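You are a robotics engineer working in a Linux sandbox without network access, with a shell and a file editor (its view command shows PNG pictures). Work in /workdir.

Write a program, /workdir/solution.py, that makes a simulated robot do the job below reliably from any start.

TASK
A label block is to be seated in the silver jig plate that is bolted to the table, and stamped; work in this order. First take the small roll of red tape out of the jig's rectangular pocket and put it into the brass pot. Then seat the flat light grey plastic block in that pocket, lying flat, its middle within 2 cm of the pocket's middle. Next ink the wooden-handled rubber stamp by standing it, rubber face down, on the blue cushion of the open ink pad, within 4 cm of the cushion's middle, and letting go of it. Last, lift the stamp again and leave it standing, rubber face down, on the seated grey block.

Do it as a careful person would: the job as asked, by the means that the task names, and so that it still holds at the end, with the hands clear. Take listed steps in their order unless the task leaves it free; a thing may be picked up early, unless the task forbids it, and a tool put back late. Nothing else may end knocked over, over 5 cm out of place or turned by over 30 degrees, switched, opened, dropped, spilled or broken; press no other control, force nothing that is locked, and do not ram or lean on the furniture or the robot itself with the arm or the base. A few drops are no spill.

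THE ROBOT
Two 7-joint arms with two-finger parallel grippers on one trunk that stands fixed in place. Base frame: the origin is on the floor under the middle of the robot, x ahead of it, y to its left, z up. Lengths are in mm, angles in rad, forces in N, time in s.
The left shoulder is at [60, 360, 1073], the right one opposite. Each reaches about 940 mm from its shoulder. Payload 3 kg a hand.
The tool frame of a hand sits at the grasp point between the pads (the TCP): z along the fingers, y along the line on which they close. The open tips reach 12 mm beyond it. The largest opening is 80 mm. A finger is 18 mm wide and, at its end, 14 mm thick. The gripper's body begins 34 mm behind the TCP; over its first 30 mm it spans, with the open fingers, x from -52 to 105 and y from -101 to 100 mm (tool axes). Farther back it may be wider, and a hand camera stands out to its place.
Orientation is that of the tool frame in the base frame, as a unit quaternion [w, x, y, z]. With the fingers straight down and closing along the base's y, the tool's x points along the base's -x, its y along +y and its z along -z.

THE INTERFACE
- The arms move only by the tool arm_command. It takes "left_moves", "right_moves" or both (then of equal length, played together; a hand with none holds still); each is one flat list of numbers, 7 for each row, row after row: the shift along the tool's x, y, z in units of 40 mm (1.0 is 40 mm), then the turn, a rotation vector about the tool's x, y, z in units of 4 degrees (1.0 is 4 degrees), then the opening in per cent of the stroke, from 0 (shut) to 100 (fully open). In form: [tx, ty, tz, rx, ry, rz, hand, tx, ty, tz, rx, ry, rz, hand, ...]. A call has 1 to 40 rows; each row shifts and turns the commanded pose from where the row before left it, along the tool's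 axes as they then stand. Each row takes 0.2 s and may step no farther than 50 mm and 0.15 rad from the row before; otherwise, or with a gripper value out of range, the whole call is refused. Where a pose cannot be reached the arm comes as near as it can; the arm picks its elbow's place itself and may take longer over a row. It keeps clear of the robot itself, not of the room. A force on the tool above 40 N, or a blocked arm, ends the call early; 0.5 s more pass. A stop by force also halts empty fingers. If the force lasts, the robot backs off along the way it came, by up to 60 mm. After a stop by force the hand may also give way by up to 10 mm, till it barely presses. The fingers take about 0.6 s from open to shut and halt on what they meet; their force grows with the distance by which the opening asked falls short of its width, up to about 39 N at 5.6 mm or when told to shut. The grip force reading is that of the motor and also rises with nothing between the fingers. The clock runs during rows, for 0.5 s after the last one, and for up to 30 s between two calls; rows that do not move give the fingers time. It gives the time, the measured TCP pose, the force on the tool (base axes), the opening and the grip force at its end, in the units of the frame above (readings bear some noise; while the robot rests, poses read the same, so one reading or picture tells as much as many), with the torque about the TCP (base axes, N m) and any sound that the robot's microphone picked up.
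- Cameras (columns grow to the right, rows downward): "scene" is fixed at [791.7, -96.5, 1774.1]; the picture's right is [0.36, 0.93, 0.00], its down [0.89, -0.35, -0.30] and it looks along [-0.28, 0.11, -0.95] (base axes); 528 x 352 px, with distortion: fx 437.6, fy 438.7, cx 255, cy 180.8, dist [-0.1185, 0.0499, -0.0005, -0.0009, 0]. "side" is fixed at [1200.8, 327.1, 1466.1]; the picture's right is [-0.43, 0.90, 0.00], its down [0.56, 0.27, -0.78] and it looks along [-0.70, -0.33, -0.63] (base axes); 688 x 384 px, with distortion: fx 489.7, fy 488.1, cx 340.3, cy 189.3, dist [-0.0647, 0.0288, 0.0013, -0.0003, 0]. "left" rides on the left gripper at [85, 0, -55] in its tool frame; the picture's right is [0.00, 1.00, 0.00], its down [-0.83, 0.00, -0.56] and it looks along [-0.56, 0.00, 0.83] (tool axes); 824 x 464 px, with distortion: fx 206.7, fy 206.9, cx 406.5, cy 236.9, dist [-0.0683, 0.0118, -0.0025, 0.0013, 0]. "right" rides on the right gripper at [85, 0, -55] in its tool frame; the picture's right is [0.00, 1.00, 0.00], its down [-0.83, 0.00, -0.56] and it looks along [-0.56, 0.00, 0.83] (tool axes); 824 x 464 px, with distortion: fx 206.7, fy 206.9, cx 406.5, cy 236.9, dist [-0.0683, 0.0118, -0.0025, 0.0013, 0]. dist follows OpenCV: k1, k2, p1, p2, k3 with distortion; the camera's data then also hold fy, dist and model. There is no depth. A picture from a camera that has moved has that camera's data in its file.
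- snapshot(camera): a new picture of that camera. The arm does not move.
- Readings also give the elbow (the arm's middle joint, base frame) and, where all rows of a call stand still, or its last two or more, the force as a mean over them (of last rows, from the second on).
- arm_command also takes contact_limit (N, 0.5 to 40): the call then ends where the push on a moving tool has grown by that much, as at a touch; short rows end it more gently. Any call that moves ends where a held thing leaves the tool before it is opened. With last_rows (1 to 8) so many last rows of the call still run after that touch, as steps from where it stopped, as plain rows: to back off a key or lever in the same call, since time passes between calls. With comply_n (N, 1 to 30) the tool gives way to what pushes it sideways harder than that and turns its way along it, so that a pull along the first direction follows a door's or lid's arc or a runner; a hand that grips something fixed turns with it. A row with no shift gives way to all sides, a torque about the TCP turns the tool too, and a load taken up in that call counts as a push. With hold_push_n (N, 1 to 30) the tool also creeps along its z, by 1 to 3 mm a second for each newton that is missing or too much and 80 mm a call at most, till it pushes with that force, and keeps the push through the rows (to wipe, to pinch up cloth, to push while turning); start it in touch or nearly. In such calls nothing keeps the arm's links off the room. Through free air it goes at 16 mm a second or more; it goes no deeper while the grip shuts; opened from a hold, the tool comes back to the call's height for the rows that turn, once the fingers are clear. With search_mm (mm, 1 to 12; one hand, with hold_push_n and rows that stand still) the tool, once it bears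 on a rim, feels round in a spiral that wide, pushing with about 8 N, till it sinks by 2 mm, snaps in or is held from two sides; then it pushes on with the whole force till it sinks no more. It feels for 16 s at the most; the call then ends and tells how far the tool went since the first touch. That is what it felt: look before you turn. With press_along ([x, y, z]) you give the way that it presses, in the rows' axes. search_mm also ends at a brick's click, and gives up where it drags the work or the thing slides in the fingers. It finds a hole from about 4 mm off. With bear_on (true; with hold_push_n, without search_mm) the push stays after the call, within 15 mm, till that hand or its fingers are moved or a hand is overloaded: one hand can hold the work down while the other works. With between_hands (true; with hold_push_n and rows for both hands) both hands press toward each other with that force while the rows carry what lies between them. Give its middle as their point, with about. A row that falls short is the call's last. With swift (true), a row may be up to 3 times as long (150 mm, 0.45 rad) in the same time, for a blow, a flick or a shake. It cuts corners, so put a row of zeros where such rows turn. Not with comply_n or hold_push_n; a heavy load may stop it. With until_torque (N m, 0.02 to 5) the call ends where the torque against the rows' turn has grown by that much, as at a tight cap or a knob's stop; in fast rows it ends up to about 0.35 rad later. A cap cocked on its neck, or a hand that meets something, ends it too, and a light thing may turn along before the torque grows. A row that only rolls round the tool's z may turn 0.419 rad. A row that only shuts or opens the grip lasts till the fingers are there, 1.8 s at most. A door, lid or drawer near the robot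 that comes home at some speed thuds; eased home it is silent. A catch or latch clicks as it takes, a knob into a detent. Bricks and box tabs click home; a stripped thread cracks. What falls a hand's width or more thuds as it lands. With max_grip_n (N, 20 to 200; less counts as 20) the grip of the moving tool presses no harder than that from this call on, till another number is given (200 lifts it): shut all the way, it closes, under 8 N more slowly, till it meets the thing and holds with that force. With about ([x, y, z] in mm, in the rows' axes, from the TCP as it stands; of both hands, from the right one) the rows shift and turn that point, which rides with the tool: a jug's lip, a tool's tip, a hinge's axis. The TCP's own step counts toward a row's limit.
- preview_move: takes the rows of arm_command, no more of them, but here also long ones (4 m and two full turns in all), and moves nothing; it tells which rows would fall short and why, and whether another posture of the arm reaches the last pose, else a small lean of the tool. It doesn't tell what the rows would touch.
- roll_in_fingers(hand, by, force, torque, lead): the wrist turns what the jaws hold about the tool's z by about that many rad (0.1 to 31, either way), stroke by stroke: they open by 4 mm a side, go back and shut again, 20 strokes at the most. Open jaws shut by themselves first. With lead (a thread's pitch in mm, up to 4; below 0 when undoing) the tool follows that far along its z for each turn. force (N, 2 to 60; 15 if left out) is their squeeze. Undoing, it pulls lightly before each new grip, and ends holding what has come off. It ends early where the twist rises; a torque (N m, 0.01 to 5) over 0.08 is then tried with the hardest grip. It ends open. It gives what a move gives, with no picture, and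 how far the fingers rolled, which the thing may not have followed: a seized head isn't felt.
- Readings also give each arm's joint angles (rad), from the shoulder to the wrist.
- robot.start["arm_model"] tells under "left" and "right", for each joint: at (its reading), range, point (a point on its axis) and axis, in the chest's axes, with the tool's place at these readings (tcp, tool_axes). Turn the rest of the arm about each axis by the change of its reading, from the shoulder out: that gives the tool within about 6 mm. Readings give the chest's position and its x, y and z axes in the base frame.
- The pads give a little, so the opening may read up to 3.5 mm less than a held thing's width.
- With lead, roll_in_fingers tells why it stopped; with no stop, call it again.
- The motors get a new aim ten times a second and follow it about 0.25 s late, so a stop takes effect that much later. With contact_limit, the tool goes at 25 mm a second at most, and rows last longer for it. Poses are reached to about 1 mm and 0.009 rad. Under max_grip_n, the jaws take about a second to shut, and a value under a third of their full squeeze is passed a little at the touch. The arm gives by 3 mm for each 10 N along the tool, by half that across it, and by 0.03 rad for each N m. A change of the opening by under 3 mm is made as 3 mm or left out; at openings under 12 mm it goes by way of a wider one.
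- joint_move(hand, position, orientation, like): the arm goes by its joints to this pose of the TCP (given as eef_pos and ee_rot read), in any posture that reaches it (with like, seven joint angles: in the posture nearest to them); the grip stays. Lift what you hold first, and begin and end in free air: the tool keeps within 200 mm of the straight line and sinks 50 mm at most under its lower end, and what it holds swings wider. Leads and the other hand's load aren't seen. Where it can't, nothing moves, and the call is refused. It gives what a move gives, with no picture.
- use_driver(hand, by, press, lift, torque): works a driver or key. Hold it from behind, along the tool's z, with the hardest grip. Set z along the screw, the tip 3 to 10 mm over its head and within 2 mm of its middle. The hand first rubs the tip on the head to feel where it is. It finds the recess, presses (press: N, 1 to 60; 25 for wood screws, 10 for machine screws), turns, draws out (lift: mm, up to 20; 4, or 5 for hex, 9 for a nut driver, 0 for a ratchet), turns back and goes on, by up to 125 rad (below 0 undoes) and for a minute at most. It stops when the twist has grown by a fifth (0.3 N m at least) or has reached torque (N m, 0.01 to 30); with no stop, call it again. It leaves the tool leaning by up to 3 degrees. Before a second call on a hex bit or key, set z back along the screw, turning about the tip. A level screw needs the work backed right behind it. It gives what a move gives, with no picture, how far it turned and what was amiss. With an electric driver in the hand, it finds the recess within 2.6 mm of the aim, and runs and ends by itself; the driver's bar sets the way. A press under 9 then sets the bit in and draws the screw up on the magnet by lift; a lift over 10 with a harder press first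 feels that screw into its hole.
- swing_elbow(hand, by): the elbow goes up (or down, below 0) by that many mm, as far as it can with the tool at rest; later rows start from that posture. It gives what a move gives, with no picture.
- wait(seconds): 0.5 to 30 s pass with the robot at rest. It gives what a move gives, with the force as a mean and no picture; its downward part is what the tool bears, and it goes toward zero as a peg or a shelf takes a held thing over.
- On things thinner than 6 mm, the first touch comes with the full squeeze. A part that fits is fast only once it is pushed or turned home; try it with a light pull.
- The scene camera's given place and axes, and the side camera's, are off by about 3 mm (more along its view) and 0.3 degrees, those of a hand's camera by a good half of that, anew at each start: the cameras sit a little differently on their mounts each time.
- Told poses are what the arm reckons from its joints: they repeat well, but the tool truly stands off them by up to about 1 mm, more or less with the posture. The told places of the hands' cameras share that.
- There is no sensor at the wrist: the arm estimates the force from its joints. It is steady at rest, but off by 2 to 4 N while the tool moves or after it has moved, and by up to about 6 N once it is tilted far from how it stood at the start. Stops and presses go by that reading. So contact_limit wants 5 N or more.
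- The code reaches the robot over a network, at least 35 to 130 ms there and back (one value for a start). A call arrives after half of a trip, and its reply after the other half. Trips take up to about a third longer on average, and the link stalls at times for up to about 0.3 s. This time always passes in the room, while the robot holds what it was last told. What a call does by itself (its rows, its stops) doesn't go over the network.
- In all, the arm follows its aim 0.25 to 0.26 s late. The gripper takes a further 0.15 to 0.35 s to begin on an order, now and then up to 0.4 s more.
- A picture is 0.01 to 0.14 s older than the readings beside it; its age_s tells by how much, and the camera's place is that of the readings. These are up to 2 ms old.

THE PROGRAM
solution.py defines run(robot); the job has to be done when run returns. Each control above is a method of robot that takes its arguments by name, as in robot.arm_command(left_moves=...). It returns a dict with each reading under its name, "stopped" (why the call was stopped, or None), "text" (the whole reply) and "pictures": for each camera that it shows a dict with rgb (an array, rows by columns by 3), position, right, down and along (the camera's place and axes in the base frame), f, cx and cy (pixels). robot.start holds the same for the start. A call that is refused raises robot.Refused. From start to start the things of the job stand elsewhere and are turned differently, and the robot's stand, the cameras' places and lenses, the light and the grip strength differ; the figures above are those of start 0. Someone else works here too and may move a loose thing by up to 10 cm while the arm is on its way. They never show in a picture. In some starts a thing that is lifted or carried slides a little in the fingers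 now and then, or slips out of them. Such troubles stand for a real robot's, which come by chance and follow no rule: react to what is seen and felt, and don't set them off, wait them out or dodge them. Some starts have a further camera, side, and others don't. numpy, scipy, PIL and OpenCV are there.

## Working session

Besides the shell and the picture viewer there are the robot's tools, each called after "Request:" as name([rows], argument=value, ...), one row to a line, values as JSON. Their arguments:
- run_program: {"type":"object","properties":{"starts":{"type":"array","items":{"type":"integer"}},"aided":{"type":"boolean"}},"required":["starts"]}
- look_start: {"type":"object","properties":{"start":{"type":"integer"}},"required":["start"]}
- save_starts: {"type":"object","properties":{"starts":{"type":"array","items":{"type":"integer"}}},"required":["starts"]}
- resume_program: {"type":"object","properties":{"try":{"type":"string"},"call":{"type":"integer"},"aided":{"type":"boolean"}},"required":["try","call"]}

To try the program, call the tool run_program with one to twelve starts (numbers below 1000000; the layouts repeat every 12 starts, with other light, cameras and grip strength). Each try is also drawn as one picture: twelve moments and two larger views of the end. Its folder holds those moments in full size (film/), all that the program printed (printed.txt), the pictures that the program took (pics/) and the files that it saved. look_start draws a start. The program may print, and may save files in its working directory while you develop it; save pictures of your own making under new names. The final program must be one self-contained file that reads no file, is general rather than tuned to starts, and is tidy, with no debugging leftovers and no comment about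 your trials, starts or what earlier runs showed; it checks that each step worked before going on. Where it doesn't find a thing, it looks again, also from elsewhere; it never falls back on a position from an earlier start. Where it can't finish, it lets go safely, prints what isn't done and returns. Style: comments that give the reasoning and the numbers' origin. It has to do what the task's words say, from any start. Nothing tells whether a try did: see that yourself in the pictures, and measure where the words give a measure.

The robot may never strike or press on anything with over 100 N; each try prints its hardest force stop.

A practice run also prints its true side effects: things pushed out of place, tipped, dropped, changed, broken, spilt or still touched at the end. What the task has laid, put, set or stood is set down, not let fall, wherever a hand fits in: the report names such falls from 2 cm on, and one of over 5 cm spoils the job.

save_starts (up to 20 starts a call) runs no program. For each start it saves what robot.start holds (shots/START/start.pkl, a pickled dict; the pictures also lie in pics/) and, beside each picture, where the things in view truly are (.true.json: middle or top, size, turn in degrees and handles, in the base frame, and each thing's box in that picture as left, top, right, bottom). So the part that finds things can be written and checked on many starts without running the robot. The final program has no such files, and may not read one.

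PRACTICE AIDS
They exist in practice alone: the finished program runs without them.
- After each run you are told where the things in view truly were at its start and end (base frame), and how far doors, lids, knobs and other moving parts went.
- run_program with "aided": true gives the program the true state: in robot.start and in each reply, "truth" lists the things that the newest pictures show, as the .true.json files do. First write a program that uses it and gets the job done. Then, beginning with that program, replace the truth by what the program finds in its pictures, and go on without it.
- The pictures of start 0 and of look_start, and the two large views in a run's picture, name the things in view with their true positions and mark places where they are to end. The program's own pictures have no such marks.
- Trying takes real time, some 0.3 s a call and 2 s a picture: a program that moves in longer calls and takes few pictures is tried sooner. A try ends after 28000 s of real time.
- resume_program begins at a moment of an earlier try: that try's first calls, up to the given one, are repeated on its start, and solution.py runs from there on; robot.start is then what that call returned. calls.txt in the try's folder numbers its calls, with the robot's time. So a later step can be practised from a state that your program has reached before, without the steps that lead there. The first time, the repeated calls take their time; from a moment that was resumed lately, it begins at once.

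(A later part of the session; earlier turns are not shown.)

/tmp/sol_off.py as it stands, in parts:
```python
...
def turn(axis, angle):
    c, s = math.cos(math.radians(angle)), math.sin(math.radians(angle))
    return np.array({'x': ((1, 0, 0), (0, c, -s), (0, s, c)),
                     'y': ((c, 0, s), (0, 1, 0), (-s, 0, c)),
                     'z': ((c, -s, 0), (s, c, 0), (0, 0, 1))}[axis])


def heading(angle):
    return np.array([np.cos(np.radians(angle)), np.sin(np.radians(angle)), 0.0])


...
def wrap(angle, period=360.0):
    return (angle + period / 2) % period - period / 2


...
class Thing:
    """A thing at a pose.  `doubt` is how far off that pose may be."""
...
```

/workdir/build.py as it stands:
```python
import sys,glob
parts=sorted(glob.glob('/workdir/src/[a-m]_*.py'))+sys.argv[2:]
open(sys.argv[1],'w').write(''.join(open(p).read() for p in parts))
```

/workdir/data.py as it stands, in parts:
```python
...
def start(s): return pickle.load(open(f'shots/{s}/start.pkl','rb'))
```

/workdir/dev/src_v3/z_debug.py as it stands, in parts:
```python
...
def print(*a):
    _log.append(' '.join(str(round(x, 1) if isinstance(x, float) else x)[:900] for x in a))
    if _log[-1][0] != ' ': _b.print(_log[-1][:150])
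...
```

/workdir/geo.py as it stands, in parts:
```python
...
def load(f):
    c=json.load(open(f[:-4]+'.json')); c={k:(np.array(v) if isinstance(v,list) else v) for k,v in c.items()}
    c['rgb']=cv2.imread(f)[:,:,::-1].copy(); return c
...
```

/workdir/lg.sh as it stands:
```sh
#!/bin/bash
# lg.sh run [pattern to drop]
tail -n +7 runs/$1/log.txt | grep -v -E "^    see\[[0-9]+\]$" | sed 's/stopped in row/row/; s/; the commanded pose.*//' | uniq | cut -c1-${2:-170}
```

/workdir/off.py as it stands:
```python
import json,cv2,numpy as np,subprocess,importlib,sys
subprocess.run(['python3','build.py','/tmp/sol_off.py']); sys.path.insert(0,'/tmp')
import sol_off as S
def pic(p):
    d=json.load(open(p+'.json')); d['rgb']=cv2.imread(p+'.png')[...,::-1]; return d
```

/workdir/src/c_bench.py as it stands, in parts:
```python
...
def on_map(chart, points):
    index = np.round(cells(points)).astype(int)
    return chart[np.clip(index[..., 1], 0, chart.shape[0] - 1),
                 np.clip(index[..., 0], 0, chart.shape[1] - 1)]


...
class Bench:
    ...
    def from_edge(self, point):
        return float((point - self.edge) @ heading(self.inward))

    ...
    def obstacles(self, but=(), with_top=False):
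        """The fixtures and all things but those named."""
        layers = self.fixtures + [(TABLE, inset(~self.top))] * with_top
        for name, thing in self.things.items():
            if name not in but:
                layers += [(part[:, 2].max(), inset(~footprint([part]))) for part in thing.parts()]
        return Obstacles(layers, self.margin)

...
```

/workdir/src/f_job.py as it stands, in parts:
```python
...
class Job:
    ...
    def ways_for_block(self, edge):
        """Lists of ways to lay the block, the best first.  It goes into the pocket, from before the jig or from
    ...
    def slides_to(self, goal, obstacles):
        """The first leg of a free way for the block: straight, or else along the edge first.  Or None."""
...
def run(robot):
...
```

Request:
run_program(starts=[1000,1001,1002,1003,1004,1005,1006,1007,1008,1009,1010,1011])

```text
start 1000: the program ran to its end; ended at 287 s after 157 calls; force stops 0; side effects: none; picture: runs/030_start1000/film.png
truly, at the start (base frame, mm): insulating tape middle [702.0, -226.0, 799.0], turned 136.0 degrees; brass oil pot middle [745.0, 197.0, 820.0], turned 11.0 degrees; plastic test coupon middle [668.0, 33.0, 786.0], turned -90.0 degrees; pocket of the coupon jig top [710.0, -200.0, 790.0], turned -90.0 degrees; rubber stamp middle [887.0, -9.0, 819.0], turned 52.0 degrees; ink pad top [712.0, 307.0, 794.0], turned 9.0 degrees; ink pad middle [706.0, 343.0, 788.0], turned 9.0 degrees; green start button middle [640.0, -585.0, 873.0], slid to -0.0 (shut 0.0, open 5.0)
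truly, at the end (base frame, mm): insulating tape middle [743.0, 200.0, 815.0], turned -105.0 degrees; brass oil pot middle [745.0, 197.0, 820.0], turned 11.0 degrees; plastic test coupon middle [712.0, -200.0, 796.0], turned -90.0 degrees; pocket of the coupon jig top [710.0, -200.0, 790.0], turned -90.0 degrees; rubber stamp middle [710.0, -200.0, 841.0], turned 62.0 degrees; ink pad top [712.0, 307.0, 794.0], turned 9.0 degrees; red stop button middle [640.0, -650.0, 873.0], slid to -0.0 (shut 0.0, open 5.0); green start button middle [640.0, -585.0, 873.0], slid to -0.0 (shut 0.0, open 5.0); vacuum valve lever middle [645.0, -778.0, 889.0], turned to 0.0 degrees (shut 0.0, open 90.0)
truly, parts that move: green start button slides from 0 (shut) to 5 (open) mm: -0 at the start, -0 to -0 on the way, -0 at the end; red stop button slides from 0 (shut) to 5 (open) mm: -0 at the start, -0 to -0 on the way, -0 at the end; vacuum valve lever turns from 0 (shut) to 90 (open) degrees: 0 at the start, 0 to 0 on the way, 0 at the end; speed dial turns from 0 (shut) to 270 (open) degrees: 90 at the start, 90 to 90 on the way, 90 at the end
A setback: the block has no free way to the edge.
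All done.

start 1001: the program ran to its end; ended at 235 s after 137 calls; force stops 0; side effects: none; picture: runs/030_start1001/film.png
truly, at the start (base frame, mm): insulating tape middle [256.0, -609.0, 799.0], turned 52.0 degrees; brass oil pot middle [531.0, -472.0, 820.0], turned -46.0 degrees; plastic test coupon middle [353.0, -408.0, 786.0], turned -135.0 degrees; pocket of the coupon jig top [255.0, -608.0, 790.0], turned -135.0 degrees; rubber stamp middle [612.0, -522.0, 819.0], turned -61.0 degrees; ink pad top [560.0, -189.0, 794.0], turned -159.0 degrees; green start button middle [-67.0, -831.0, 873.0], slid to -0.0 (shut 0.0, open 5.0); ink pad middle [573.0, -223.0, 788.0], turned -159.0 degrees; speed dial middle [0.0, -948.0, 874.0], turned to 90.0 degrees (shut 0.0, open 270.0); red stop button middle [-113.0, -877.0, 873.0], slid to -0.0 (shut 0.0, open 5.0); vacuum pump switch middle [-99.0, -1047.0, 877.0], turned to 0.0 degrees (shut 0.0, open 90.0); vacuum valve lever middle [-200.0, -971.0, 889.0], turned to 0.0 degrees (shut 0.0, open 90.0)
truly, at the end (base frame, mm): insulating tape middle [534.0, -473.0, 815.0], turned 180.0 degrees; brass oil pot middle [531.0, -472.0, 820.0], turned -46.0 degrees; plastic test coupon middle [253.0, -607.0, 796.0], turned 45.0 degrees; pocket of the coupon jig top [255.0, -608.0, 790.0], turned -135.0 degrees; rubber stamp middle [255.0, -606.0, 841.0], turned 44.0 degrees; ink pad top [560.0, -189.0, 794.0], turned -159.0 degrees; green start button middle [-67.0, -831.0, 873.0], slid to -0.0 (shut 0.0, open 5.0); speed dial middle [0.0, -948.0, 874.0], turned to 90.0 degrees (shut 0.0, open 270.0); red stop button middle [-113.0, -877.0, 873.0], slid to -0.0 (shut 0.0, open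 5.0); vacuum pump switch middle [-99.0, -1047.0, 877.0], turned to 0.0 degrees (shut 0.0, open 90.0); vacuum valve lever middle [-200.0, -971.0, 889.0], turned to 0.0 degrees (shut 0.0, open 90.0)
truly, parts that move: green start button slides from 0 (shut) to 5 (open) mm: -0 at the start, -0 to -0 on the way, -0 at the end; speed dial turns from 0 (shut) to 270 (open) degrees: 90 at the start, 90 to 90 on the way, 90 at the end; red stop button slides from 0 (shut) to 5 (open) mm: -0 at the start, -0 to -0 on the way, -0 at the end; vacuum pump switch turns from 0 (shut) to 90 (open) degrees: 0 at the start, 0 to 0 on the way, 0 at the end; vacuum valve lever turns from 0 (shut) to 90 (open) degrees: 0 at the start, 0 to 0 on the way, 0 at the end; spindle shaft turns from 0 (shut) to 360 (open) degrees: 0 at the start, 0 to 0 on the way, 0 at the end
All done.

start 1002: the program ran to its end; ended at 375 s after 219 calls; force stops 0; side effects: none; picture: runs/030_start1002/film.png
truly, at the start (base frame, mm): insulating tape middle [611.0, -208.0, 799.0], turned 176.0 degrees; brass oil pot middle [626.0, 147.0, 820.0], turned -98.0 degrees; plastic test coupon middle [567.0, -52.0, 786.0], turned -90.0 degrees; pocket of the coupon jig top [610.0, -200.0, 790.0], turned -90.0 degrees; rubber stamp middle [829.0, 102.0, 819.0], turned 112.0 degrees; ink pad top [671.0, 446.0, 794.0], turned 30.0 degrees; spindle tool middle [849.0, 373.0, 849.0], turned 43.0 degrees; ink pad middle [653.0, 477.0, 788.0], turned 30.0 degrees
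truly, at the end (base frame, mm): insulating tape middle [630.0, 148.0, 814.0], turned -60.0 degrees; brass oil pot middle [627.0, 149.0, 820.0], turned -98.0 degrees; plastic test coupon middle [612.0, -200.0, 796.0], turned -90.0 degrees; pocket of the coupon jig top [610.0, -200.0, 790.0], turned -90.0 degrees; rubber stamp middle [612.0, -200.0, 841.0], turned 91.0 degrees; ink pad top [671.0, 446.0, 794.0], turned 30.0 degrees; red stop button middle [540.0, -650.0, 873.0], slid to -0.0 (shut 0.0, open 5.0); green start button middle [540.0, -585.0, 873.0], slid to -0.0 (shut 0.0, open 5.0); vacuum valve lever middle [545.0, -778.0, 889.0], turned to 0.0 degrees (shut 0.0, open 90.0); speed dial middle [670.0, -620.0, 874.0], turned to 90.0 degrees (shut 0.0, open 270.0); vacuum pump switch middle [670.0, -760.0, 877.0], turned to 0.0 degrees (shut 0.0, open 90.0)
truly, parts that move: red stop button slides from 0 (shut) to 5 (open) mm: -0 at the start, -0 to -0 on the way, -0 at the end; green start button slides from 0 (shut) to 5 (open) mm: -0 at the start, -0 to -0 on the way, -0 at the end; vacuum valve lever turns from 0 (shut) to 90 (open) degrees: 0 at the start, 0 to 0 on the way, 0 at the end; speed dial turns from 0 (shut) to 270 (open) degrees: 90 at the start, 90 to 90 on the way, 90 at the end; vacuum pump switch turns from 0 (shut) to 90 (open) degrees: 0 at the start, 0 to 0 on the way, 0 at the end; spindle shaft turns from 0 (shut) to 360 (open) degrees: 0 at the start, 0 to 0 on the way, 0 at the end
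A setback: the tape slipped out of the fingers.
All done.

start 1003: the program ran to its end; ended at 286 s after 150 calls; force stops 0; side effects: none; picture: runs/030_start1003/film.png
truly, at the start (base frame, mm): insulating tape middle [708.0, -319.0, 799.0], turned 152.0 degrees; brass oil pot middle [778.0, 60.0, 820.0], turned 51.0 degrees; plastic test coupon middle [639.0, -114.0, 786.0], turned -90.0 degrees; pocket of the coupon jig top [710.0, -300.0, 790.0], turned -90.0 degrees; rubber stamp middle [737.0, -61.0, 819.0], turned -109.0 degrees; ink pad top [709.0, 192.0, 794.0], turned -20.0 degrees; ink pad middle [721.0, 226.0, 788.0], turned -20.0 degrees; green start button middle [640.0, -685.0, 873.0], slid to -0.0 (shut 0.0, open 5.0)
truly, at the end (base frame, mm): insulating tape middle [776.0, 59.0, 814.0], turned -120.0 degrees; brass oil pot middle [778.0, 60.0, 820.0], turned 51.0 degrees; plastic test coupon middle [712.0, -300.0, 796.0], turned -90.0 degrees; pocket of the coupon jig top [710.0, -300.0, 790.0], turned -90.0 degrees; rubber stamp middle [709.0, -299.0, 841.0], turned 87.0 degrees; ink pad top [709.0, 192.0, 794.0], turned -20.0 degrees; green start button middle [640.0, -685.0, 873.0], slid to -0.0 (shut 0.0, open 5.0); red stop button middle [640.0, -750.0, 873.0], slid to -0.0 (shut 0.0, open 5.0)
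truly, parts that move: green start button slides from 0 (shut) to 5 (open) mm: -0 at the start, -0 to -0 on the way, -0 at the end; red stop button slides from 0 (shut) to 5 (open) mm: -0 at the start, -0 to -0 on the way, -0 at the end; speed dial turns from 0 (shut) to 270 (open) degrees: 90 at the start, 90 to 90 on the way, 90 at the end; spindle shaft turns from 0 (shut) to 360 (open) degrees: 0 at the start, 0 to 0 on the way, 0 at the end
All done.

start 1004: the program ran to its end; ended at 224 s after 139 calls; force stops 0; side effects: none; picture: runs/030_start1004/film.png
truly, at the start (base frame, mm): insulating tape middle [648.0, -246.0, 799.0], turned 135.0 degrees; brass oil pot middle [670.0, 100.0, 820.0], turned -90.0 degrees; plastic test coupon middle [597.0, -47.0, 786.0], turned -90.0 degrees; pocket of the coupon jig top [660.0, -250.0, 790.0], turned -90.0 degrees; rubber stamp middle [854.0, 10.0, 819.0], turned 4.0 degrees; ink pad top [696.0, 220.0, 794.0], turned 30.0 degrees; ink pad middle [678.0, 251.0, 788.0], turned 30.0 degrees; spindle tool middle [899.0, 323.0, 849.0], turned 43.0 degrees
truly, at the end (base frame, mm): insulating tape middle [672.0, 102.0, 814.0], turned 30.0 degrees; brass oil pot middle [670.0, 100.0, 820.0], turned -90.0 degrees; plastic test coupon middle [662.0, -250.0, 796.0], turned -90.0 degrees; pocket of the coupon jig top [660.0, -250.0, 790.0], turned -90.0 degrees; rubber stamp middle [661.0, -249.0, 841.0], turned 91.0 degrees; ink pad top [696.0, 220.0, 794.0], turned 30.0 degrees; green start button middle [590.0, -635.0, 873.0], slid to -0.0 (shut 0.0, open 5.0); red stop button middle [590.0, -700.0, 873.0], slid to -0.0 (shut 0.0, open 5.0); vacuum valve lever middle [595.0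, -828.0, 889.0], turned to 0.0 degrees (shut 0.0, open 90.0)
truly, parts that move: green start button slides from 0 (shut) to 5 (open) mm: -0 at the start, -0 to -0 on the way, -0 at the end; red stop button slides from 0 (shut) to 5 (open) mm: -0 at the start, -0 to -0 on the way, -0 at the end; vacuum valve lever turns from 0 (shut) to 90 (open) degrees: 0 at the start, 0 to 0 on the way, 0 at the end; speed dial turns from 0 (shut) to 270 (open) degrees: 90 at the start, 90 to 90 on the way, 90 at the end; spindle shaft turns from 0 (shut) to 360 (open) degrees: 0 at the start, 0 to 0 on the way, 0 at the end
All done.

start 1005: the program ran to its end; ended at 325 s after 178 calls; force stops 0; side effects: none; picture: runs/030_start1005/film.png
truly, at the start (base frame, mm): insulating tape middle [670.0, -281.0, 799.0], turned -109.0 degrees; brass oil pot middle [715.0, 131.0, 820.0], turned -9.0 degrees; plastic test coupon middle [597.0, 117.0, 786.0], turned -90.0 degrees; pocket of the coupon jig top [660.0, -250.0, 790.0], turned -90.0 degrees; rubber stamp middle [742.0, -82.0, 819.0], turned 130.0 degrees; ink pad top [662.0, 274.0, 794.0], turned -57.0 degrees; ink pad middle [692.0, 294.0, 788.0], turned -57.0 degrees; spindle tool middle [899.0, 323.0, 849.0], turned 43.0 degrees
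truly, at the end (base frame, mm): insulating tape middle [712.0, 129.0, 814.0], turned 29.0 degrees; brass oil pot middle [715.0, 131.0, 820.0], turned -9.0 degrees; plastic test coupon middle [662.0, -249.0, 796.0], turned -90.0 degrees; pocket of the coupon jig top [660.0, -250.0, 790.0], turned -90.0 degrees; rubber stamp middle [660.0, -251.0, 841.0], turned 89.0 degrees; ink pad top [662.0, 274.0, 794.0], turned -57.0 degrees; green start button middle [590.0, -635.0, 873.0], slid to -0.0 (shut 0.0, open 5.0); red stop button middle [590.0, -700.0, 873.0], slid to -0.0 (shut 0.0, open 5.0); vacuum valve lever middle [595.0, -828.0, 889.0], turned to 0.0 degrees (shut 0.0, open 90.0)
truly, parts that move: green start button slides from 0 (shut) to 5 (open) mm: -0 at the start, -0 to -0 on the way, -0 at the end; red stop button slides from 0 (shut) to 5 (open) mm: -0 at the start, -0 to -0 on the way, -0 at the end; vacuum valve lever turns from 0 (shut) to 90 (open) degrees: 0 at the start, 0 to 0 on the way, 0 at the end; speed dial turns from 0 (shut) to 270 (open) degrees: 90 at the start, 90 to 90 on the way, 90 at the end; spindle shaft turns from 0 (shut) to 360 (open) degrees: 0 at the start, 0 to 0 on the way, 0 at the end
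All done.

start 1006: the program ran to its end; ended at 274 s after 154 calls; force stops 0; side effects: none; picture: runs/030_start1006/film.png
truly, at the start (base frame, mm): insulating tape middle [660.0, -231.0, 799.0], turned -90.0 degrees; brass oil pot middle [634.0, 80.0, 820.0], turned -131.0 degrees; plastic test coupon middle [612.0, -76.0, 786.0], turned -90.0 degrees; pocket of the coupon jig top [660.0, -250.0, 790.0], turned -90.0 degrees; rubber stamp middle [871.0, 18.0, 819.0], turned -155.0 degrees; ink pad top [661.0, 350.0, 794.0], turned -159.0 degrees; ink pad middle [674.0, 316.0, 788.0], turned -159.0 degrees
truly, at the end (base frame, mm): insulating tape middle [633.0, 80.0, 814.0], turned -90.0 degrees; brass oil pot middle [634.0, 80.0, 820.0], turned -131.0 degrees; plastic test coupon middle [662.0, -249.0, 796.0], turned -90.0 degrees; pocket of the coupon jig top [660.0, -250.0, 790.0], turned -90.0 degrees; rubber stamp middle [659.0, -249.0, 841.0], turned 85.0 degrees; ink pad top [661.0, 350.0, 794.0], turned -159.0 degrees; green start button middle [590.0, -635.0, 873.0], slid to -0.0 (shut 0.0, open 5.0); red stop button middle [590.0, -700.0, 873.0], slid to -0.0 (shut 0.0, open 5.0); vacuum valve lever middle [595.0, -828.0, 889.0], turned to 0.0 degrees (shut 0.0, open 90.0)
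truly, parts that move: green start button slides from 0 (shut) to 5 (open) mm: -0 at the start, -0 to -0 on the way, -0 at the end; red stop button slides from 0 (shut) to 5 (open) mm: -0 at the start, -0 to -0 on the way, -0 at the end; vacuum valve lever turns from 0 (shut) to 90 (open) degrees: 0 at the start, 0 to 0 on the way, 0 at the end; speed dial turns from 0 (shut) to 270 (open) degrees: 90 at the start, 90 to 90 on the way, 90 at the end; spindle shaft turns from 0 (shut) to 360 (open) degrees: 0 at the start, 0 to 0 on the way, 0 at the end
All done.

start 1007: the program ran to its end; ended at 423 s after 224 calls; force stops 0; side effects: none; picture: runs/030_start1007/film.png
truly, at the start (base frame, mm): insulating tape middle [717.0, -239.0, 799.0], turned -150.0 degrees; brass oil pot middle [729.0, 170.0, 820.0], turned -166.0 degrees; plastic test coupon middle [647.0, -63.0, 786.0], turned -90.0 degrees; pocket of the coupon jig top [710.0, -250.0, 790.0], turned -90.0 degrees; rubber stamp middle [873.0, -9.0, 819.0], turned -127.0 degrees; ink pad top [648.0, 276.0, 794.0], turned 0.0 degrees; ink pad middle [648.0, 312.0, 788.0], turned 0.0 degrees; spindle tool middle [949.0, 323.0, 849.0], turned 43.0 degrees; green start button middle [640.0, -635.0, 873.0], slid to -0.0 (shut 0.0, open 5.0)
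truly, at the end (base frame, mm): insulating tape middle [726.0, 169.0, 815.0], turned 179.0 degrees; brass oil pot middle [729.0, 170.0, 820.0], turned -166.0 degrees; plastic test coupon middle [712.0, -250.0, 796.0], turned -90.0 degrees; pocket of the coupon jig top [710.0, -250.0, 790.0], turned -90.0 degrees; rubber stamp middle [712.0, -253.0, 841.0], turned -87.0 degrees; ink pad top [648.0, 276.0, 794.0], turned 0.0 degrees; green start button middle [640.0, -635.0, 873.0], slid to -0.0 (shut 0.0, open 5.0); red stop button middle [640.0, -700.0, 873.0], slid to -0.0 (shut 0.0, open 5.0); vacuum valve lever middle [645.0, -828.0, 889.0], turned to 0.0 degrees (shut 0.0, open 90.0)
truly, parts that move: green start button slides from 0 (shut) to 5 (open) mm: -0 at the start, -0 to -0 on the way, -0 at the end; red stop button slides from 0 (shut) to 5 (open) mm: -0 at the start, -0 to -0 on the way, -0 at the end; vacuum valve lever turns from 0 (shut) to 90 (open) degrees: 0 at the start, 0 to 0 on the way, 0 at the end; speed dial turns from 0 (shut) to 270 (open) degrees: 90 at the start, 90 to 90 on the way, 90 at the end; spindle shaft turns from 0 (shut) to 360 (open) degrees: 0 at the start, 0 to 0 on the way, 0 at the end
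A setback: the tape slipped out of the fingers.
A setback: the tape slipped out of the fingers.
A setback: the tape slipped out of the fingers.
A setback: the tape slipped out of the fingers.
A setback: the tape slipped out of the fingers.
All done.

start 1008: the program ran to its end; ended at 251 s after 145 calls; force stops 0; side effects: none; picture: runs/030_start1008/film.png
truly, at the start (base frame, mm): insulating tape middle [656.0, -194.0, 799.0], turned 28.0 degrees; brass oil pot middle [682.0, 135.0, 820.0], turned 138.0 degrees; plastic test coupon middle [630.0, -14.0, 786.0], turned -90.0 degrees; pocket of the coupon jig top [660.0, -200.0, 790.0], turned -90.0 degrees; rubber stamp middle [802.0, 83.0, 819.0], turned -7.0 degrees; ink pad top [635.0, 288.0, 794.0], turned 38.0 degrees; green start button middle [590.0, -585.0, 873.0], slid to -0.0 (shut 0.0, open 5.0); ink pad middle [612.0, 317.0, 788.0], turned 38.0 degrees; speed dial middle [720.0, -620.0, 874.0], turned to 90.0 degrees (shut 0.0, open 270.0); red stop button middle [590.0, -650.0, 873.0], slid to -0.0 (shut 0.0, open 5.0); spindle plug middle [680.0, -484.0, 700.0], turned 180.0 degrees
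truly, at the end (base frame, mm): insulating tape middle [683.0, 137.0, 815.0], turned 44.0 degrees; brass oil pot middle [681.0, 135.0, 820.0], turned 138.0 degrees; plastic test coupon middle [662.0, -199.0, 796.0], turned -90.0 degrees; pocket of the coupon jig top [660.0, -200.0, 790.0], turned -90.0 degrees; rubber stamp middle [663.0, -200.0, 841.0], turned -82.0 degrees; ink pad top [635.0, 288.0, 794.0], turned 38.0 degrees; red stop button middle [590.0, -650.0, 873.0], slid to -0.0 (shut 0.0, open 5.0); green start button middle [590.0, -585.0, 873.0], slid to -0.0 (shut 0.0, open 5.0); vacuum valve lever middle [595.0, -778.0, 889.0], turned to 0.0 degrees (shut 0.0, open 90.0)
truly, parts that move: green start button slides from 0 (shut) to 5 (open) mm: -0 at the start, -0 to -0 on the way, -0 at the end; speed dial turns from 0 (shut) to 270 (open) degrees: 90 at the start, 90 to 90 on the way, 90 at the end; red stop button slides from 0 (shut) to 5 (open) mm: -0 at the start, -0 to -0 on the way, -0 at the end; vacuum valve lever turns from 0 (shut) to 90 (open) degrees: 0 at the start, 0 to 0 on the way, 0 at the end
All done.

start 1009: the program ran to its end; ended at 256 s after 142 calls; force stops 0; side effects: none; picture: runs/030_start1009/film.png
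truly, at the start (base frame, mm): insulating tape middle [664.0, -252.0, 799.0], turned -23.0 degrees; brass oil pot middle [814.0, 12.0, 820.0], turned -179.0 degrees; plastic test coupon middle [586.0, 109.0, 786.0], turned -90.0 degrees; pocket of the coupon jig top [660.0, -250.0, 790.0], turned -90.0 degrees; rubber stamp middle [737.0, 157.0, 819.0], turned -64.0 degrees; ink pad top [620.0, 313.0, 794.0], turned -172.0 degrees; ink pad middle [625.0, 277.0, 788.0], turned -172.0 degrees; spindle tool middle [899.0, 323.0, 849.0], turned 43.0 degrees
truly, at the end (base frame, mm): insulating tape middle [809.0, 13.0, 815.0], turned -17.0 degrees; brass oil pot middle [811.0, 13.0, 820.0], turned 179.0 degrees; plastic test coupon middle [662.0, -251.0, 796.0], turned -90.0 degrees; pocket of the coupon jig top [660.0, -250.0, 790.0], turned -90.0 degrees; rubber stamp middle [660.0, -250.0, 841.0], turned -92.0 degrees; ink pad top [620.0, 313.0, 794.0], turned -172.0 degrees; green start button middle [590.0, -635.0, 873.0], slid to -0.0 (shut 0.0, open 5.0); red stop button middle [590.0, -700.0, 873.0], slid to -0.0 (shut 0.0, open 5.0); vacuum valve lever middle [595.0, -828.0, 889.0], turned to 0.0 degrees (shut 0.0, open 90.0)
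truly, parts that move: red stop button slides from 0 (shut) to 5 (open) mm: -0 at the start, -0 to -0 on the way, -0 at the end; green start button slides from 0 (shut) to 5 (open) mm: -0 at the start, -0 to -0 on the way, -0 at the end; vacuum valve lever turns from 0 (shut) to 90 (open) degrees: 0 at the start, 0 to 0 on the way, 0 at the end; speed dial turns from 0 (shut) to 270 (open) degrees: 90 at the start, 90 to 90 on the way, 90 at the end
All done.

start 1010: the program ran to its end; ended at 280 s after 155 calls; force stops 0; side effects: none; picture: runs/030_start1010/film.png
truly, at the start (base frame, mm): insulating tape middle [667.0, -285.0, 799.0], turned 95.0 degrees; brass oil pot middle [808.0, -105.0, 820.0], turned -163.0 degrees; plastic test coupon middle [619.0, 90.0, 786.0], turned -90.0 degrees; pocket of the coupon jig top [660.0, -300.0, 790.0], turned -90.0 degrees; rubber stamp middle [754.0, 98.0, 819.0], turned -101.0 degrees; ink pad top [687.0, 263.0, 794.0], turned 67.0 degrees; ink pad middle [653.0, 277.0, 788.0], turned 67.0 degrees; spindle tool middle [899.0, 273.0, 849.0], turned 43.0 degrees
truly, at the end (base frame, mm): insulating tape middle [810.0, -105.0, 815.0], turned -165.0 degrees; brass oil pot middle [807.0, -105.0, 820.0], turned -163.0 degrees; plastic test coupon middle [662.0, -302.0, 796.0], turned -90.0 degrees; pocket of the coupon jig top [660.0, -300.0, 790.0], turned -90.0 degrees; rubber stamp middle [660.0, -300.0, 841.0], turned -94.0 degrees; ink pad top [687.0, 263.0, 794.0], turned 67.0 degrees; green start button middle [590.0, -685.0, 873.0], slid to -0.0 (shut 0.0, open 5.0); red stop button middle [590.0, -750.0, 873.0], slid to -0.0 (shut 0.0, open 5.0); vacuum valve lever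 middle [595.0, -878.0, 889.0], turned to 0.0 degrees (shut 0.0, open 90.0)
truly, parts that move: green start button slides from 0 (shut) to 5 (open) mm: -0 at the start, -0 to -0 on the way, -0 at the end; red stop button slides from 0 (shut) to 5 (open) mm: -0 at the start, -0 to -0 on the way, -0 at the end; vacuum valve lever turns from 0 (shut) to 90 (open) degrees: 0 at the start, 0 to 0 on the way, 0 at the end; speed dial turns from 0 (shut) to 270 (open) degrees: 90 at the start, 90 to 90 on the way, 90 at the end; spindle shaft turns from 0 (shut) to 360 (open) degrees: 0 at the start, 0 to 0 on the way, 0 at the end
All done.

start 1011: the program ran to its end; ended at 266 s after 149 calls; force stops 0; side effects: none; picture: runs/030_start1011/film.png
truly, at the start (base frame, mm): insulating tape middle [609.0, -232.0, 799.0], turned -128.0 degrees; brass oil pot middle [665.0, 80.0, 820.0], turned -81.0 degrees; plastic test coupon middle [575.0, -56.0, 786.0], turned -90.0 degrees; pocket of the coupon jig top [610.0, -250.0, 790.0], turned -90.0 degrees; rubber stamp middle [773.0, 39.0, 819.0], turned -109.0 degrees; ink pad top [517.0, 211.0, 794.0], turned -87.0 degrees; ink pad middle [553.0, 213.0, 788.0], turned -87.0 degrees; spindle tool middle [849.0, 323.0, 849.0], turned 43.0 degrees
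truly, at the end (base frame, mm): insulating tape middle [663.0, 78.0, 815.0], turned -150.0 degrees; brass oil pot middle [665.0, 80.0, 820.0], turned -81.0 degrees; plastic test coupon middle [612.0, -249.0, 796.0], turned -90.0 degrees; pocket of the coupon jig top [610.0, -250.0, 790.0], turned -90.0 degrees; rubber stamp middle [611.0, -251.0, 841.0], turned -92.0 degrees; ink pad top [517.0, 211.0, 794.0], turned -87.0 degrees; green start button middle [540.0, -635.0, 873.0], slid to -0.0 (shut 0.0, open 5.0); red stop button middle [540.0, -700.0, 873.0], slid to -0.0 (shut 0.0, open 5.0); vacuum valve lever middle [545.0, -828.0, 889.0], turned to 0.0 degrees (shut 0.0, open 90.0); speed dial middle [670.0, -670.0, 874.0], turned to 90.0 degrees (shut 0.0, open 270.0)
truly, parts that move: green start button slides from 0 (shut) to 5 (open) mm: -0 at the start, -0 to -0 on the way, -0 at the end; red stop button slides from 0 (shut) to 5 (open) mm: -0 at the start, -0 to -0 on the way, -0 at the end; vacuum valve lever turns from 0 (shut) to 90 (open) degrees: 0 at the start, 0 to 0 on the way, 0 at the end; speed dial turns from 0 (shut) to 270 (open) degrees: 90 at the start, 90 to 90 on the way, 90 at the end
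All done.
```

View /workdir/runs/030_start1007/film.png

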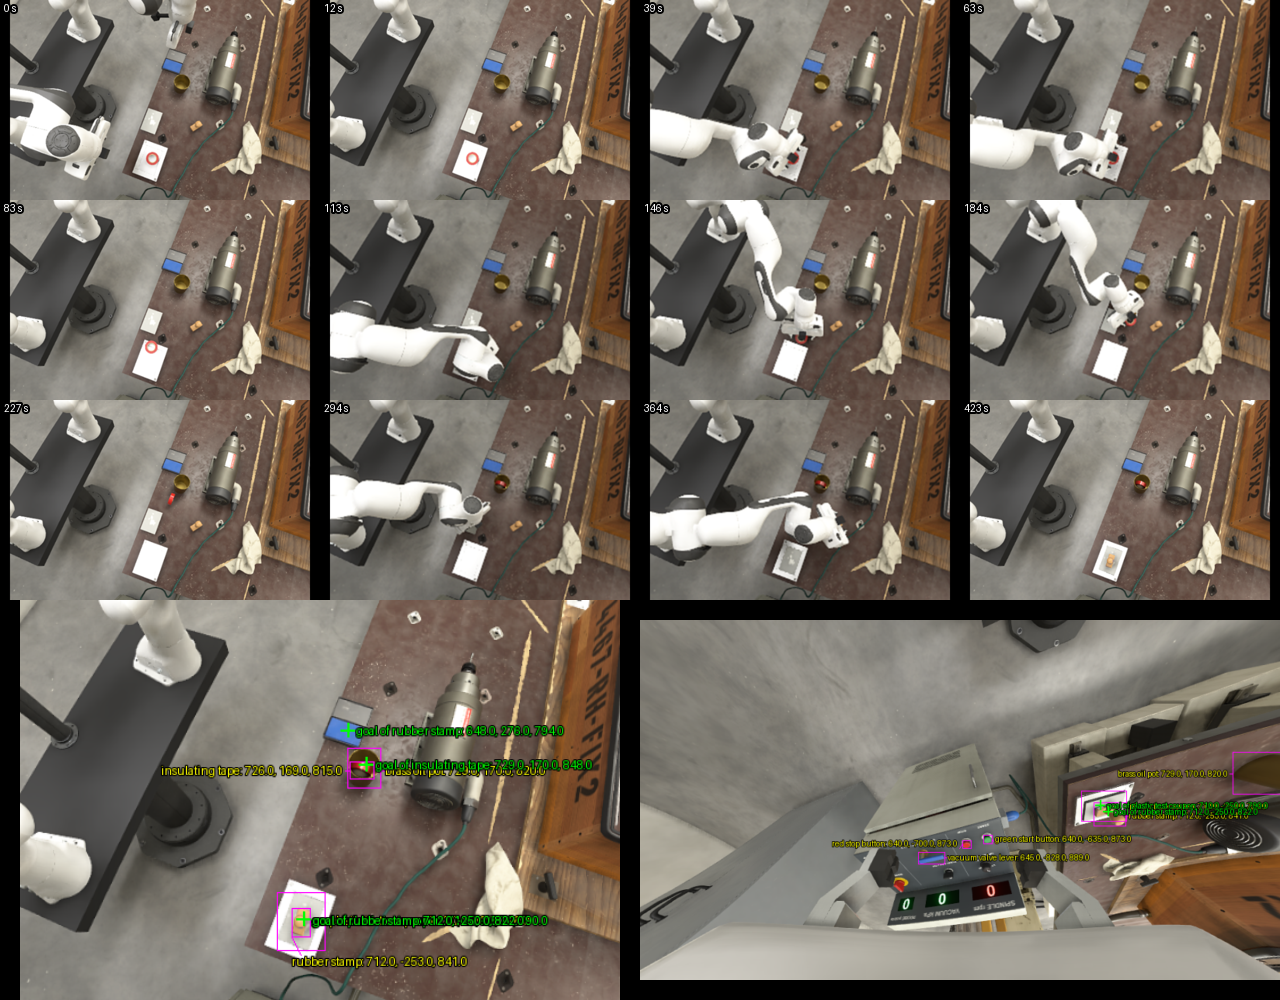

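```bash
cd /workdir && python3 build.py solution.py src/z_debug.py
```

```text
(no output)
```

Request:
run_program(starts=[1007,1000,1002], aided=true)

```text
start 1007: the program ran to its end; ended at 300 s after 167 calls; force stops 0; side effects: none; picture: runs/031_start1007/film.png
truly, at the start (base frame, mm): insulating tape middle [717.0, -239.0, 799.0], turned -150.0 degrees; brass oil pot middle [729.0, 170.0, 820.0], turned -166.0 degrees; plastic test coupon middle [647.0, -63.0, 786.0], turned -90.0 degrees; pocket of the coupon jig top [710.0, -250.0, 790.0], turned -90.0 degrees; rubber stamp middle [873.0, -9.0, 819.0], turned -127.0 degrees; ink pad top [648.0, 276.0, 794.0], turned 0.0 degrees; ink pad middle [648.0, 312.0, 788.0], turned 0.0 degrees; spindle tool middle [949.0, 323.0, 849.0], turned 43.0 degrees; green start button middle [640.0, -635.0, 873.0], slid to -0.0 (shut 0.0, open 5.0)
truly, at the end (base frame, mm): insulating tape middle [728.0, 170.0, 814.0], turned -180.0 degrees; brass oil pot middle [729.0, 170.0, 820.0], turned -166.0 degrees; plastic test coupon middle [712.0, -250.0, 796.0], turned -90.0 degrees; pocket of the coupon jig top [710.0, -250.0, 790.0], turned -90.0 degrees; rubber stamp middle [706.0, -245.0, 841.0], turned 104.0 degrees; ink pad top [648.0, 276.0, 794.0], turned 0.0 degrees; green start button middle [640.0, -635.0, 873.0], slid to -0.0 (shut 0.0, open 5.0); red stop button middle [640.0, -700.0, 873.0], slid to -0.0 (shut 0.0, open 5.0); vacuum valve lever middle [645.0, -828.0, 889.0], turned to 0.0 degrees (shut 0.0, open 90.0)
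truly, parts that move: green start button slides from 0 (shut) to 5 (open) mm: -0 at the start, -0 to -0 on the way, -0 at the end; red stop button slides from 0 (shut) to 5 (open) mm: -0 at the start, -0 to -0 on the way, -0 at the end; vacuum valve lever turns from 0 (shut) to 90 (open) degrees: 0 at the start, 0 to 0 on the way, 0 at the end; speed dial turns from 0 (shut) to 270 (open) degrees: 90 at the start, 90 to 90 on the way, 90 at the end; spindle shaft turns from 0 (shut) to 360 (open) degrees: 0 at the start, 0 to 0 on the way, 0 at the end
All done.
END t 300.0 calls 167 cpu 49

start 1000: the program ran to its end; ended at 294 s after 157 calls; force stops 0; side effects: none; picture: runs/031_start1000/film.png
truly, at the start (base frame, mm): insulating tape middle [702.0, -226.0, 799.0], turned 136.0 degrees; brass oil pot middle [745.0, 197.0, 820.0], turned 11.0 degrees; plastic test coupon middle [668.0, 33.0, 786.0], turned -90.0 degrees; pocket of the coupon jig top [710.0, -200.0, 790.0], turned -90.0 degrees; rubber stamp middle [887.0, -9.0, 819.0], turned 52.0 degrees; ink pad top [712.0, 307.0, 794.0], turned 9.0 degrees; ink pad middle [706.0, 343.0, 788.0], turned 9.0 degrees; green start button middle [640.0, -585.0, 873.0], slid to -0.0 (shut 0.0, open 5.0)
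truly, at the end (base frame, mm): insulating tape middle [746.0, 200.0, 814.0], turned -105.0 degrees; brass oil pot middle [745.0, 197.0, 820.0], turned 11.0 degrees; plastic test coupon middle [712.0, -199.0, 796.0], turned -90.0 degrees; pocket of the coupon jig top [710.0, -200.0, 790.0], turned -90.0 degrees; rubber stamp middle [711.0, -199.0, 841.0], turned 70.0 degrees; ink pad top [712.0, 307.0, 794.0], turned 9.0 degrees; red stop button middle [640.0, -650.0, 873.0], slid to -0.0 (shut 0.0, open 5.0); green start button middle [640.0, -585.0, 873.0], slid to -0.0 (shut 0.0, open 5.0); vacuum valve lever middle [645.0, -778.0, 889.0], turned to 0.0 degrees (shut 0.0, open 90.0)
truly, parts that move: green start button slides from 0 (shut) to 5 (open) mm: -0 at the start, -0 to -0 on the way, -0 at the end; red stop button slides from 0 (shut) to 5 (open) mm: -0 at the start, -0 to -0 on the way, -0 at the end; vacuum valve lever turns from 0 (shut) to 90 (open) degrees: 0 at the start, 0 to 0 on the way, 0 at the end; speed dial turns from 0 (shut) to 270 (open) degrees: 90 at the start, 90 to 90 on the way, 90 at the end
A setback: the block has no free way to the edge.
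All done.
END t 294.2 calls 157 cpu 42

start 1002: the program ran to its end; ended at 428 s after 229 calls; force stops 0; side effects: none; picture: runs/031_start1002/film.png
truly, at the start (base frame, mm): insulating tape middle [611.0, -208.0, 799.0], turned 176.0 degrees; brass oil pot middle [626.0, 147.0, 820.0], turned -98.0 degrees; plastic test coupon middle [567.0, -52.0, 786.0], turned -90.0 degrees; pocket of the coupon jig top [610.0, -200.0, 790.0], turned -90.0 degrees; rubber stamp middle [829.0, 102.0, 819.0], turned 112.0 degrees; ink pad top [671.0, 446.0, 794.0], turned 30.0 degrees; spindle tool middle [849.0, 373.0, 849.0], turned 43.0 degrees; ink pad middle [653.0, 477.0, 788.0], turned 30.0 degrees
truly, at the end (base frame, mm): insulating tape middle [630.0, 146.0, 814.0], turned -90.0 degrees; brass oil pot middle [628.0, 148.0, 820.0], turned -98.0 degrees; plastic test coupon middle [612.0, -200.0, 796.0], turned -90.0 degrees; pocket of the coupon jig top [610.0, -200.0, 790.0], turned -90.0 degrees; rubber stamp middle [613.0, -200.0, 841.0], turned 83.0 degrees; ink pad top [672.0, 446.0, 794.0], turned 30.0 degrees; red stop button middle [540.0, -650.0, 873.0], slid to -0.0 (shut 0.0, open 5.0); green start button middle [540.0, -585.0, 873.0], slid to -0.0 (shut 0.0, open 5.0); vacuum valve lever middle [545.0, -778.0, 889.0], turned to 0.0 degrees (shut 0.0, open 90.0); speed dial middle [670.0, -620.0, 874.0], turned to 90.0 degrees (shut 0.0, open 270.0); vacuum pump switch middle [670.0, -760.0, 877.0], turned to 0.0 degrees (shut 0.0, open 90.0)
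truly, parts that move: red stop button slides from 0 (shut) to 5 (open) mm: -0 at the start, -0 to -0 on the way, -0 at the end; green start button slides from 0 (shut) to 5 (open) mm: -0 at the start, -0 to -0 on the way, -0 at the end; vacuum valve lever turns from 0 (shut) to 90 (open) degrees: 0 at the start, 0 to 0 on the way, 0 at the end; speed dial turns from 0 (shut) to 270 (open) degrees: 90 at the start, 90 to 90 on the way, 90 at the end; vacuum pump switch turns from 0 (shut) to 90 (open) degrees: 0 at the start, 0 to 0 on the way, 0 at the end; spindle shaft turns from 0 (shut) to 360 (open) degrees: 0 at the start, 0 to 0 on the way, 0 at the end
A setback: the tape slipped out of the fingers.
A setback: the tape slipped out of the fingers.
A setback: the tape slipped out of the fingers.
A setback: the tape slipped out of the fingers.
All done.
END t 428.2 calls 229 cpu 63
```

```bash
cd /workdir && echo 1002; ./lg.sh 031_start1002 140 | sed '/> press/,$d' | grep -v -E "survey|hop "; echo; echo 1000; ./lg.sh 031_start1000 150 | sed -n '/jig e\[.*±6/,/> lay/p'; grep "hold" runs/031_start1007/log.txt
```

```text
1002
    see[12] | pad e[-1.9 -5.4] -0.4d ±13 | jig e[-5. -6.] 0.0d ±14 | block e[-4.4 -4.4] -0.1d ±13 | pot e[-1.5 -5.4] ±13 | tape e[-4.9 -6.7]
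    see[13] | pot e[-1.5 -5.4] ±13 | stamp e[-2.8 -5.7] -0.0d ±13
  > transfer [13] t=13 tape pot
    see[18] | tape e[ 0.1 -0.8] ±5
    see[23] | tape e[ 1.5 -0.8] ±5
  > pick [24] t=47 left [ 614.  -206.2  811.4 -120.    30.     0. ]
  > set_down [28] t=55 left
      STOP 30 row 1 (left hand): the held thing left the tool
A setback: the tape slipped out of the fingers.
      true tape [ 619. -217.  799.] yaw 176 tilt 0  [35]
  > transfer [35] t=68 tape pot
    see[40] | tape e[ 0.1 -0.9] ±5
  > pick [41] t=83 right [ 616.2 -217.1  811.4  -15.    30.     0. ]
  > set_down [45] t=91 right
      true tape [701.   0. 838.] yaw -151 tilt 90  [48]
    hold tape  err [-0.3  0.1 -0.9] tilt 90 true 90
    touch [50] short by [ 0.1  0.4 10.4]
      true tape [697.  -2. 811.] yaw -150 tilt 90  [53]
    see[53] | tape e[0.1 1.9] ±5 LYING
  > transfer [53] t=102 tape pot
    see[58] | tape e[-0.8 -0.3] ±5 LYING
  > pick [59] t=114 right [696.2  -2.3 837.   29.1   0.    0. ]
  > set_down [63] t=122 right
      STOP 65 row 5 (right hand): the held thing left the tool
A setback: the tape slipped out of the fingers.
      true tape [651.  79. 789.] yaw 142 tilt 0  [70]
    see[70] | tape e[-4.1 -5.6] ±13 | stamp e[-2.7 -5.4] 0.7d ±13
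  > transfer [70] t=134 tape pot
    see[73] | tape e[-1. -1.] ±5
    see[76] | tape e[-1.4 -0.9] ±5
  > pick [77] t=152 right [650.4  75.2 801.4 105.   30.    0. ]
  > set_down [81] t=160 right
      STOP 83 row 4 (right hand): the held thing left the tool
A setback: the tape slipped out of the fingers.
      true tape [633.  65. 789.] yaw 149 tilt 0  [88]
    see[88] | block e[-4.4 -4.3] -0.2d ±13 | tape e[-4.4 -5.9] ±13
  > transfer [88] t=172 tape pot
    see[91] | tape e[-0.9 -0.8] ±5
  > pick [92] t=185 right [632.8  61.3 801.4 105.   30.    0. ]
  > set_down [96] t=193 right
      true tape [574. 275. 834.] yaw -90 tilt 90  [99]
    hold tape  err [ 0.6 -0.4  1.3] tilt 90 true 90
    touch [101] short by [ 0.3  0.9 12.5]
      true tape [576. 276. 811.] yaw -90 tilt 90  [104]
    see[104] | tape e[ 1.9 -1.6] ±5 LYING
  > transfer [104] t=206 tape pot
    see[111] | tape e[ 0.8 -0. ] ±5 LYING
  > pick [112] t=223 left [576.8 276.  837.  -90.1   0.    0. ]
      STOP 116 row 2 (left hand): the held thing left the tool
A setback: the tape slipped out of the fingers.
      true tape [577. 282. 811.] yaw -91 tilt 90  [121]
    see[121] | stamp e[-2.9 -5.6] 0.4d ±13
  > transfer [121] t=240 tape pot
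    see[124] | tape e[0.8 0.2] ±5 LYING
  > pick [125] t=247 left [577.8 282.2 837.  -90.2   0.    0. ]
  > set_down [129] t=255 left
      true tape [624. 142. 907.] yaw -90 tilt 90  [132]
    hold tape  err [ 0.3 -0.7  1.1] tilt 90 true 90
    see[132] | pot e[1.1 0.5] ±6
    touch [134] short by [ 0.9 -0.3 12.9]
      true tape [630. 146. 814.] yaw -90 tilt 90  [137]
      true pot [628. 148. 820.] yaw -98 tilt 0  [137]
    see[137] | tape e[-2.9  2.5] ±6 LYING
    see[140] | jig e[ 2.2 -0.1] 0.1d ±6
    see[143] | block e[ 2.3 -0.3] -0.0d ±6

1000
    see[52] | jig e[-0.3  0.7] -0.3d ±6
    see[55] | block e[-1.1  1.3] -0.1d ±6
A setback: the block has no free way to the edge.
  > survey [57] t=114
    see[60] | pad e[ 7.9 -0.3] 0.2d ±12
    see[63] | block e[-0.3  0.6] 0.0d ±6
  > press [63] t=130 [613.9  33.6 780. ] 90.0
    see[66] | block e[-0.7  0.7] -0.5d ±5
    touch [70] short by [ 0.  -0.3  4.7]
    under hand[71] True off [-0.7  0.7]
    rub dz -0.3 by [-53.4   0.2   0.4]
      true block [615.  33. 786.] yaw -90 tilt 0  [76]
    see[76] | block e[-0.6  0.1] 0.3d ±6
  > scoop [76] t=149 right -1
      hop right off 4
  > lay [89] t=178 right [ 700.9 -199.2  845.9   89.7    0.    45. ]
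    hold tape  err [0.7 0.1 1. ] tilt 90 true 89
    hold tape  err [ 0.5 -0.7  6.4] tilt 90 true 90
    hold tape moved [ 0.  -0.   6.1] -0.0d err [ 0.5  0.2 -0.5] tilt 90 true 90
    hold stamp  err [ 0.2 -0.6  2.3] tilt 0 true 0
    hold stamp  err [ 2.4 -3.9  0.8] tilt 0 true 0
```

Request:
save_starts(starts=[1000])

```text
shots/1000: start.pkl, pics/000_scene.true.json, pics/000_right.true.json, pics/000_left.true.json, pics/000_side.true.json
```

```bash
cd /workdir && cat > dev/rerun.py <<'E'
# replays a debug run's replies into the program, offline
import sys,glob,pickle; sys.path.insert(0,'/workdir')
from off import *
np.set_printoptions(precision=1,suppress=True,linewidth=200)
class Done(Exception): pass
class Replay:
    class Refused(Exception): pass
    def __init__(s,r,last):
        s.start=pickle.load(open(f"shots/{r.split('start')[1]}/start.pkl",'rb')); s.calls=pickle.load(open(f'{r}/calls.pkl','rb')); s.n=0; s.last=last
        s.pics=iter([f[:-4] for f in sorted(glob.glob(f'{r}/pics/*.png')) if '/000_' not in f])
    def __getattr__(s,k):
        def g(**kw):
            if s.n>=s.last: raise Done
            n,kind,_,x=s.calls[s.n]; s.n+=1; assert kind==k,(n,kind,k)
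            if k=='snapshot': return {'pictures':{kw['camera']:pic(next(s.pics))}}
            return {**x,'text':'ok'}
        return g
def upto(r,last):
    rob=Replay(r,last); job=S.Job(rob); J=S.Job; S.Job=lambda _:job
    try: S.run(rob)
    except Done: pass
    finally: S.Job=J
    return job
E
cat > /tmp/t1.py <<'E'
import sys; sys.path.insert(0,'/workdir/dev')
from rerun import *
job=upto('runs/031_start1000',55); b=job.bench
print(b.edge,b.inward,b.things['block'].at,b.things['block'].yaw,b.things['jig'].at,b.things['jig'].yaw)
block=b.things['block']; ob=b.obstacles(but=['block']); inward=S.heading(b.inward)
axes=S.turn('z',block.yaw+S.wrap(b.inward+90-block.yaw,180)); foot=block.at+inward*(40-26-b.from_edge(block.at))
edge=[S.Thing('block',(*(foot+o*axes[:,0])[:2],780),axes) for o in range(-600,610,10)]
edge=[g for g in edge if S.on_map(b.inside,g.at+60*inward)>65]; print(len(edge),foot)
legs=[(g,job.slides_to(g,ob)) for g in edge]; print([round(g.at[1]) for g,l in legs if l])
for ways in job.ways_for_block(edge): print([(round(c),h.arm.side,h.side,np.round(h.angles)) for c,h,_,_ in ways])
E
python3 /tmp/t1.py
```

```text
A setback: the block has no free way to the edge.
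[598.4  -8.6 780. ] -0.0017897945605920285 [666.9  34.3 780. ] 89.91807827923314 [ 709.7 -199.3  780. ] 89.74415203213083
33 [612.4  34.3 780. ]
[]
[(19, 'right', 1, array([-90.,   0., -36.])), (27, 'right', 1, array([-90.,   0., -28.])), (0, 'right', -1, array([90.,  0., 45.])), (9, 'right', -1, array([90.,  0., 36.])), (17, 'right', -1, array([90.,  0., 28.])), (0, 'left', 1, array([-90.,   0., -45.])), (21, 'left', 1, array([-90.,   0., -36.])), (49, 'left', 1, array([-90.,   0., -28.]))]
```

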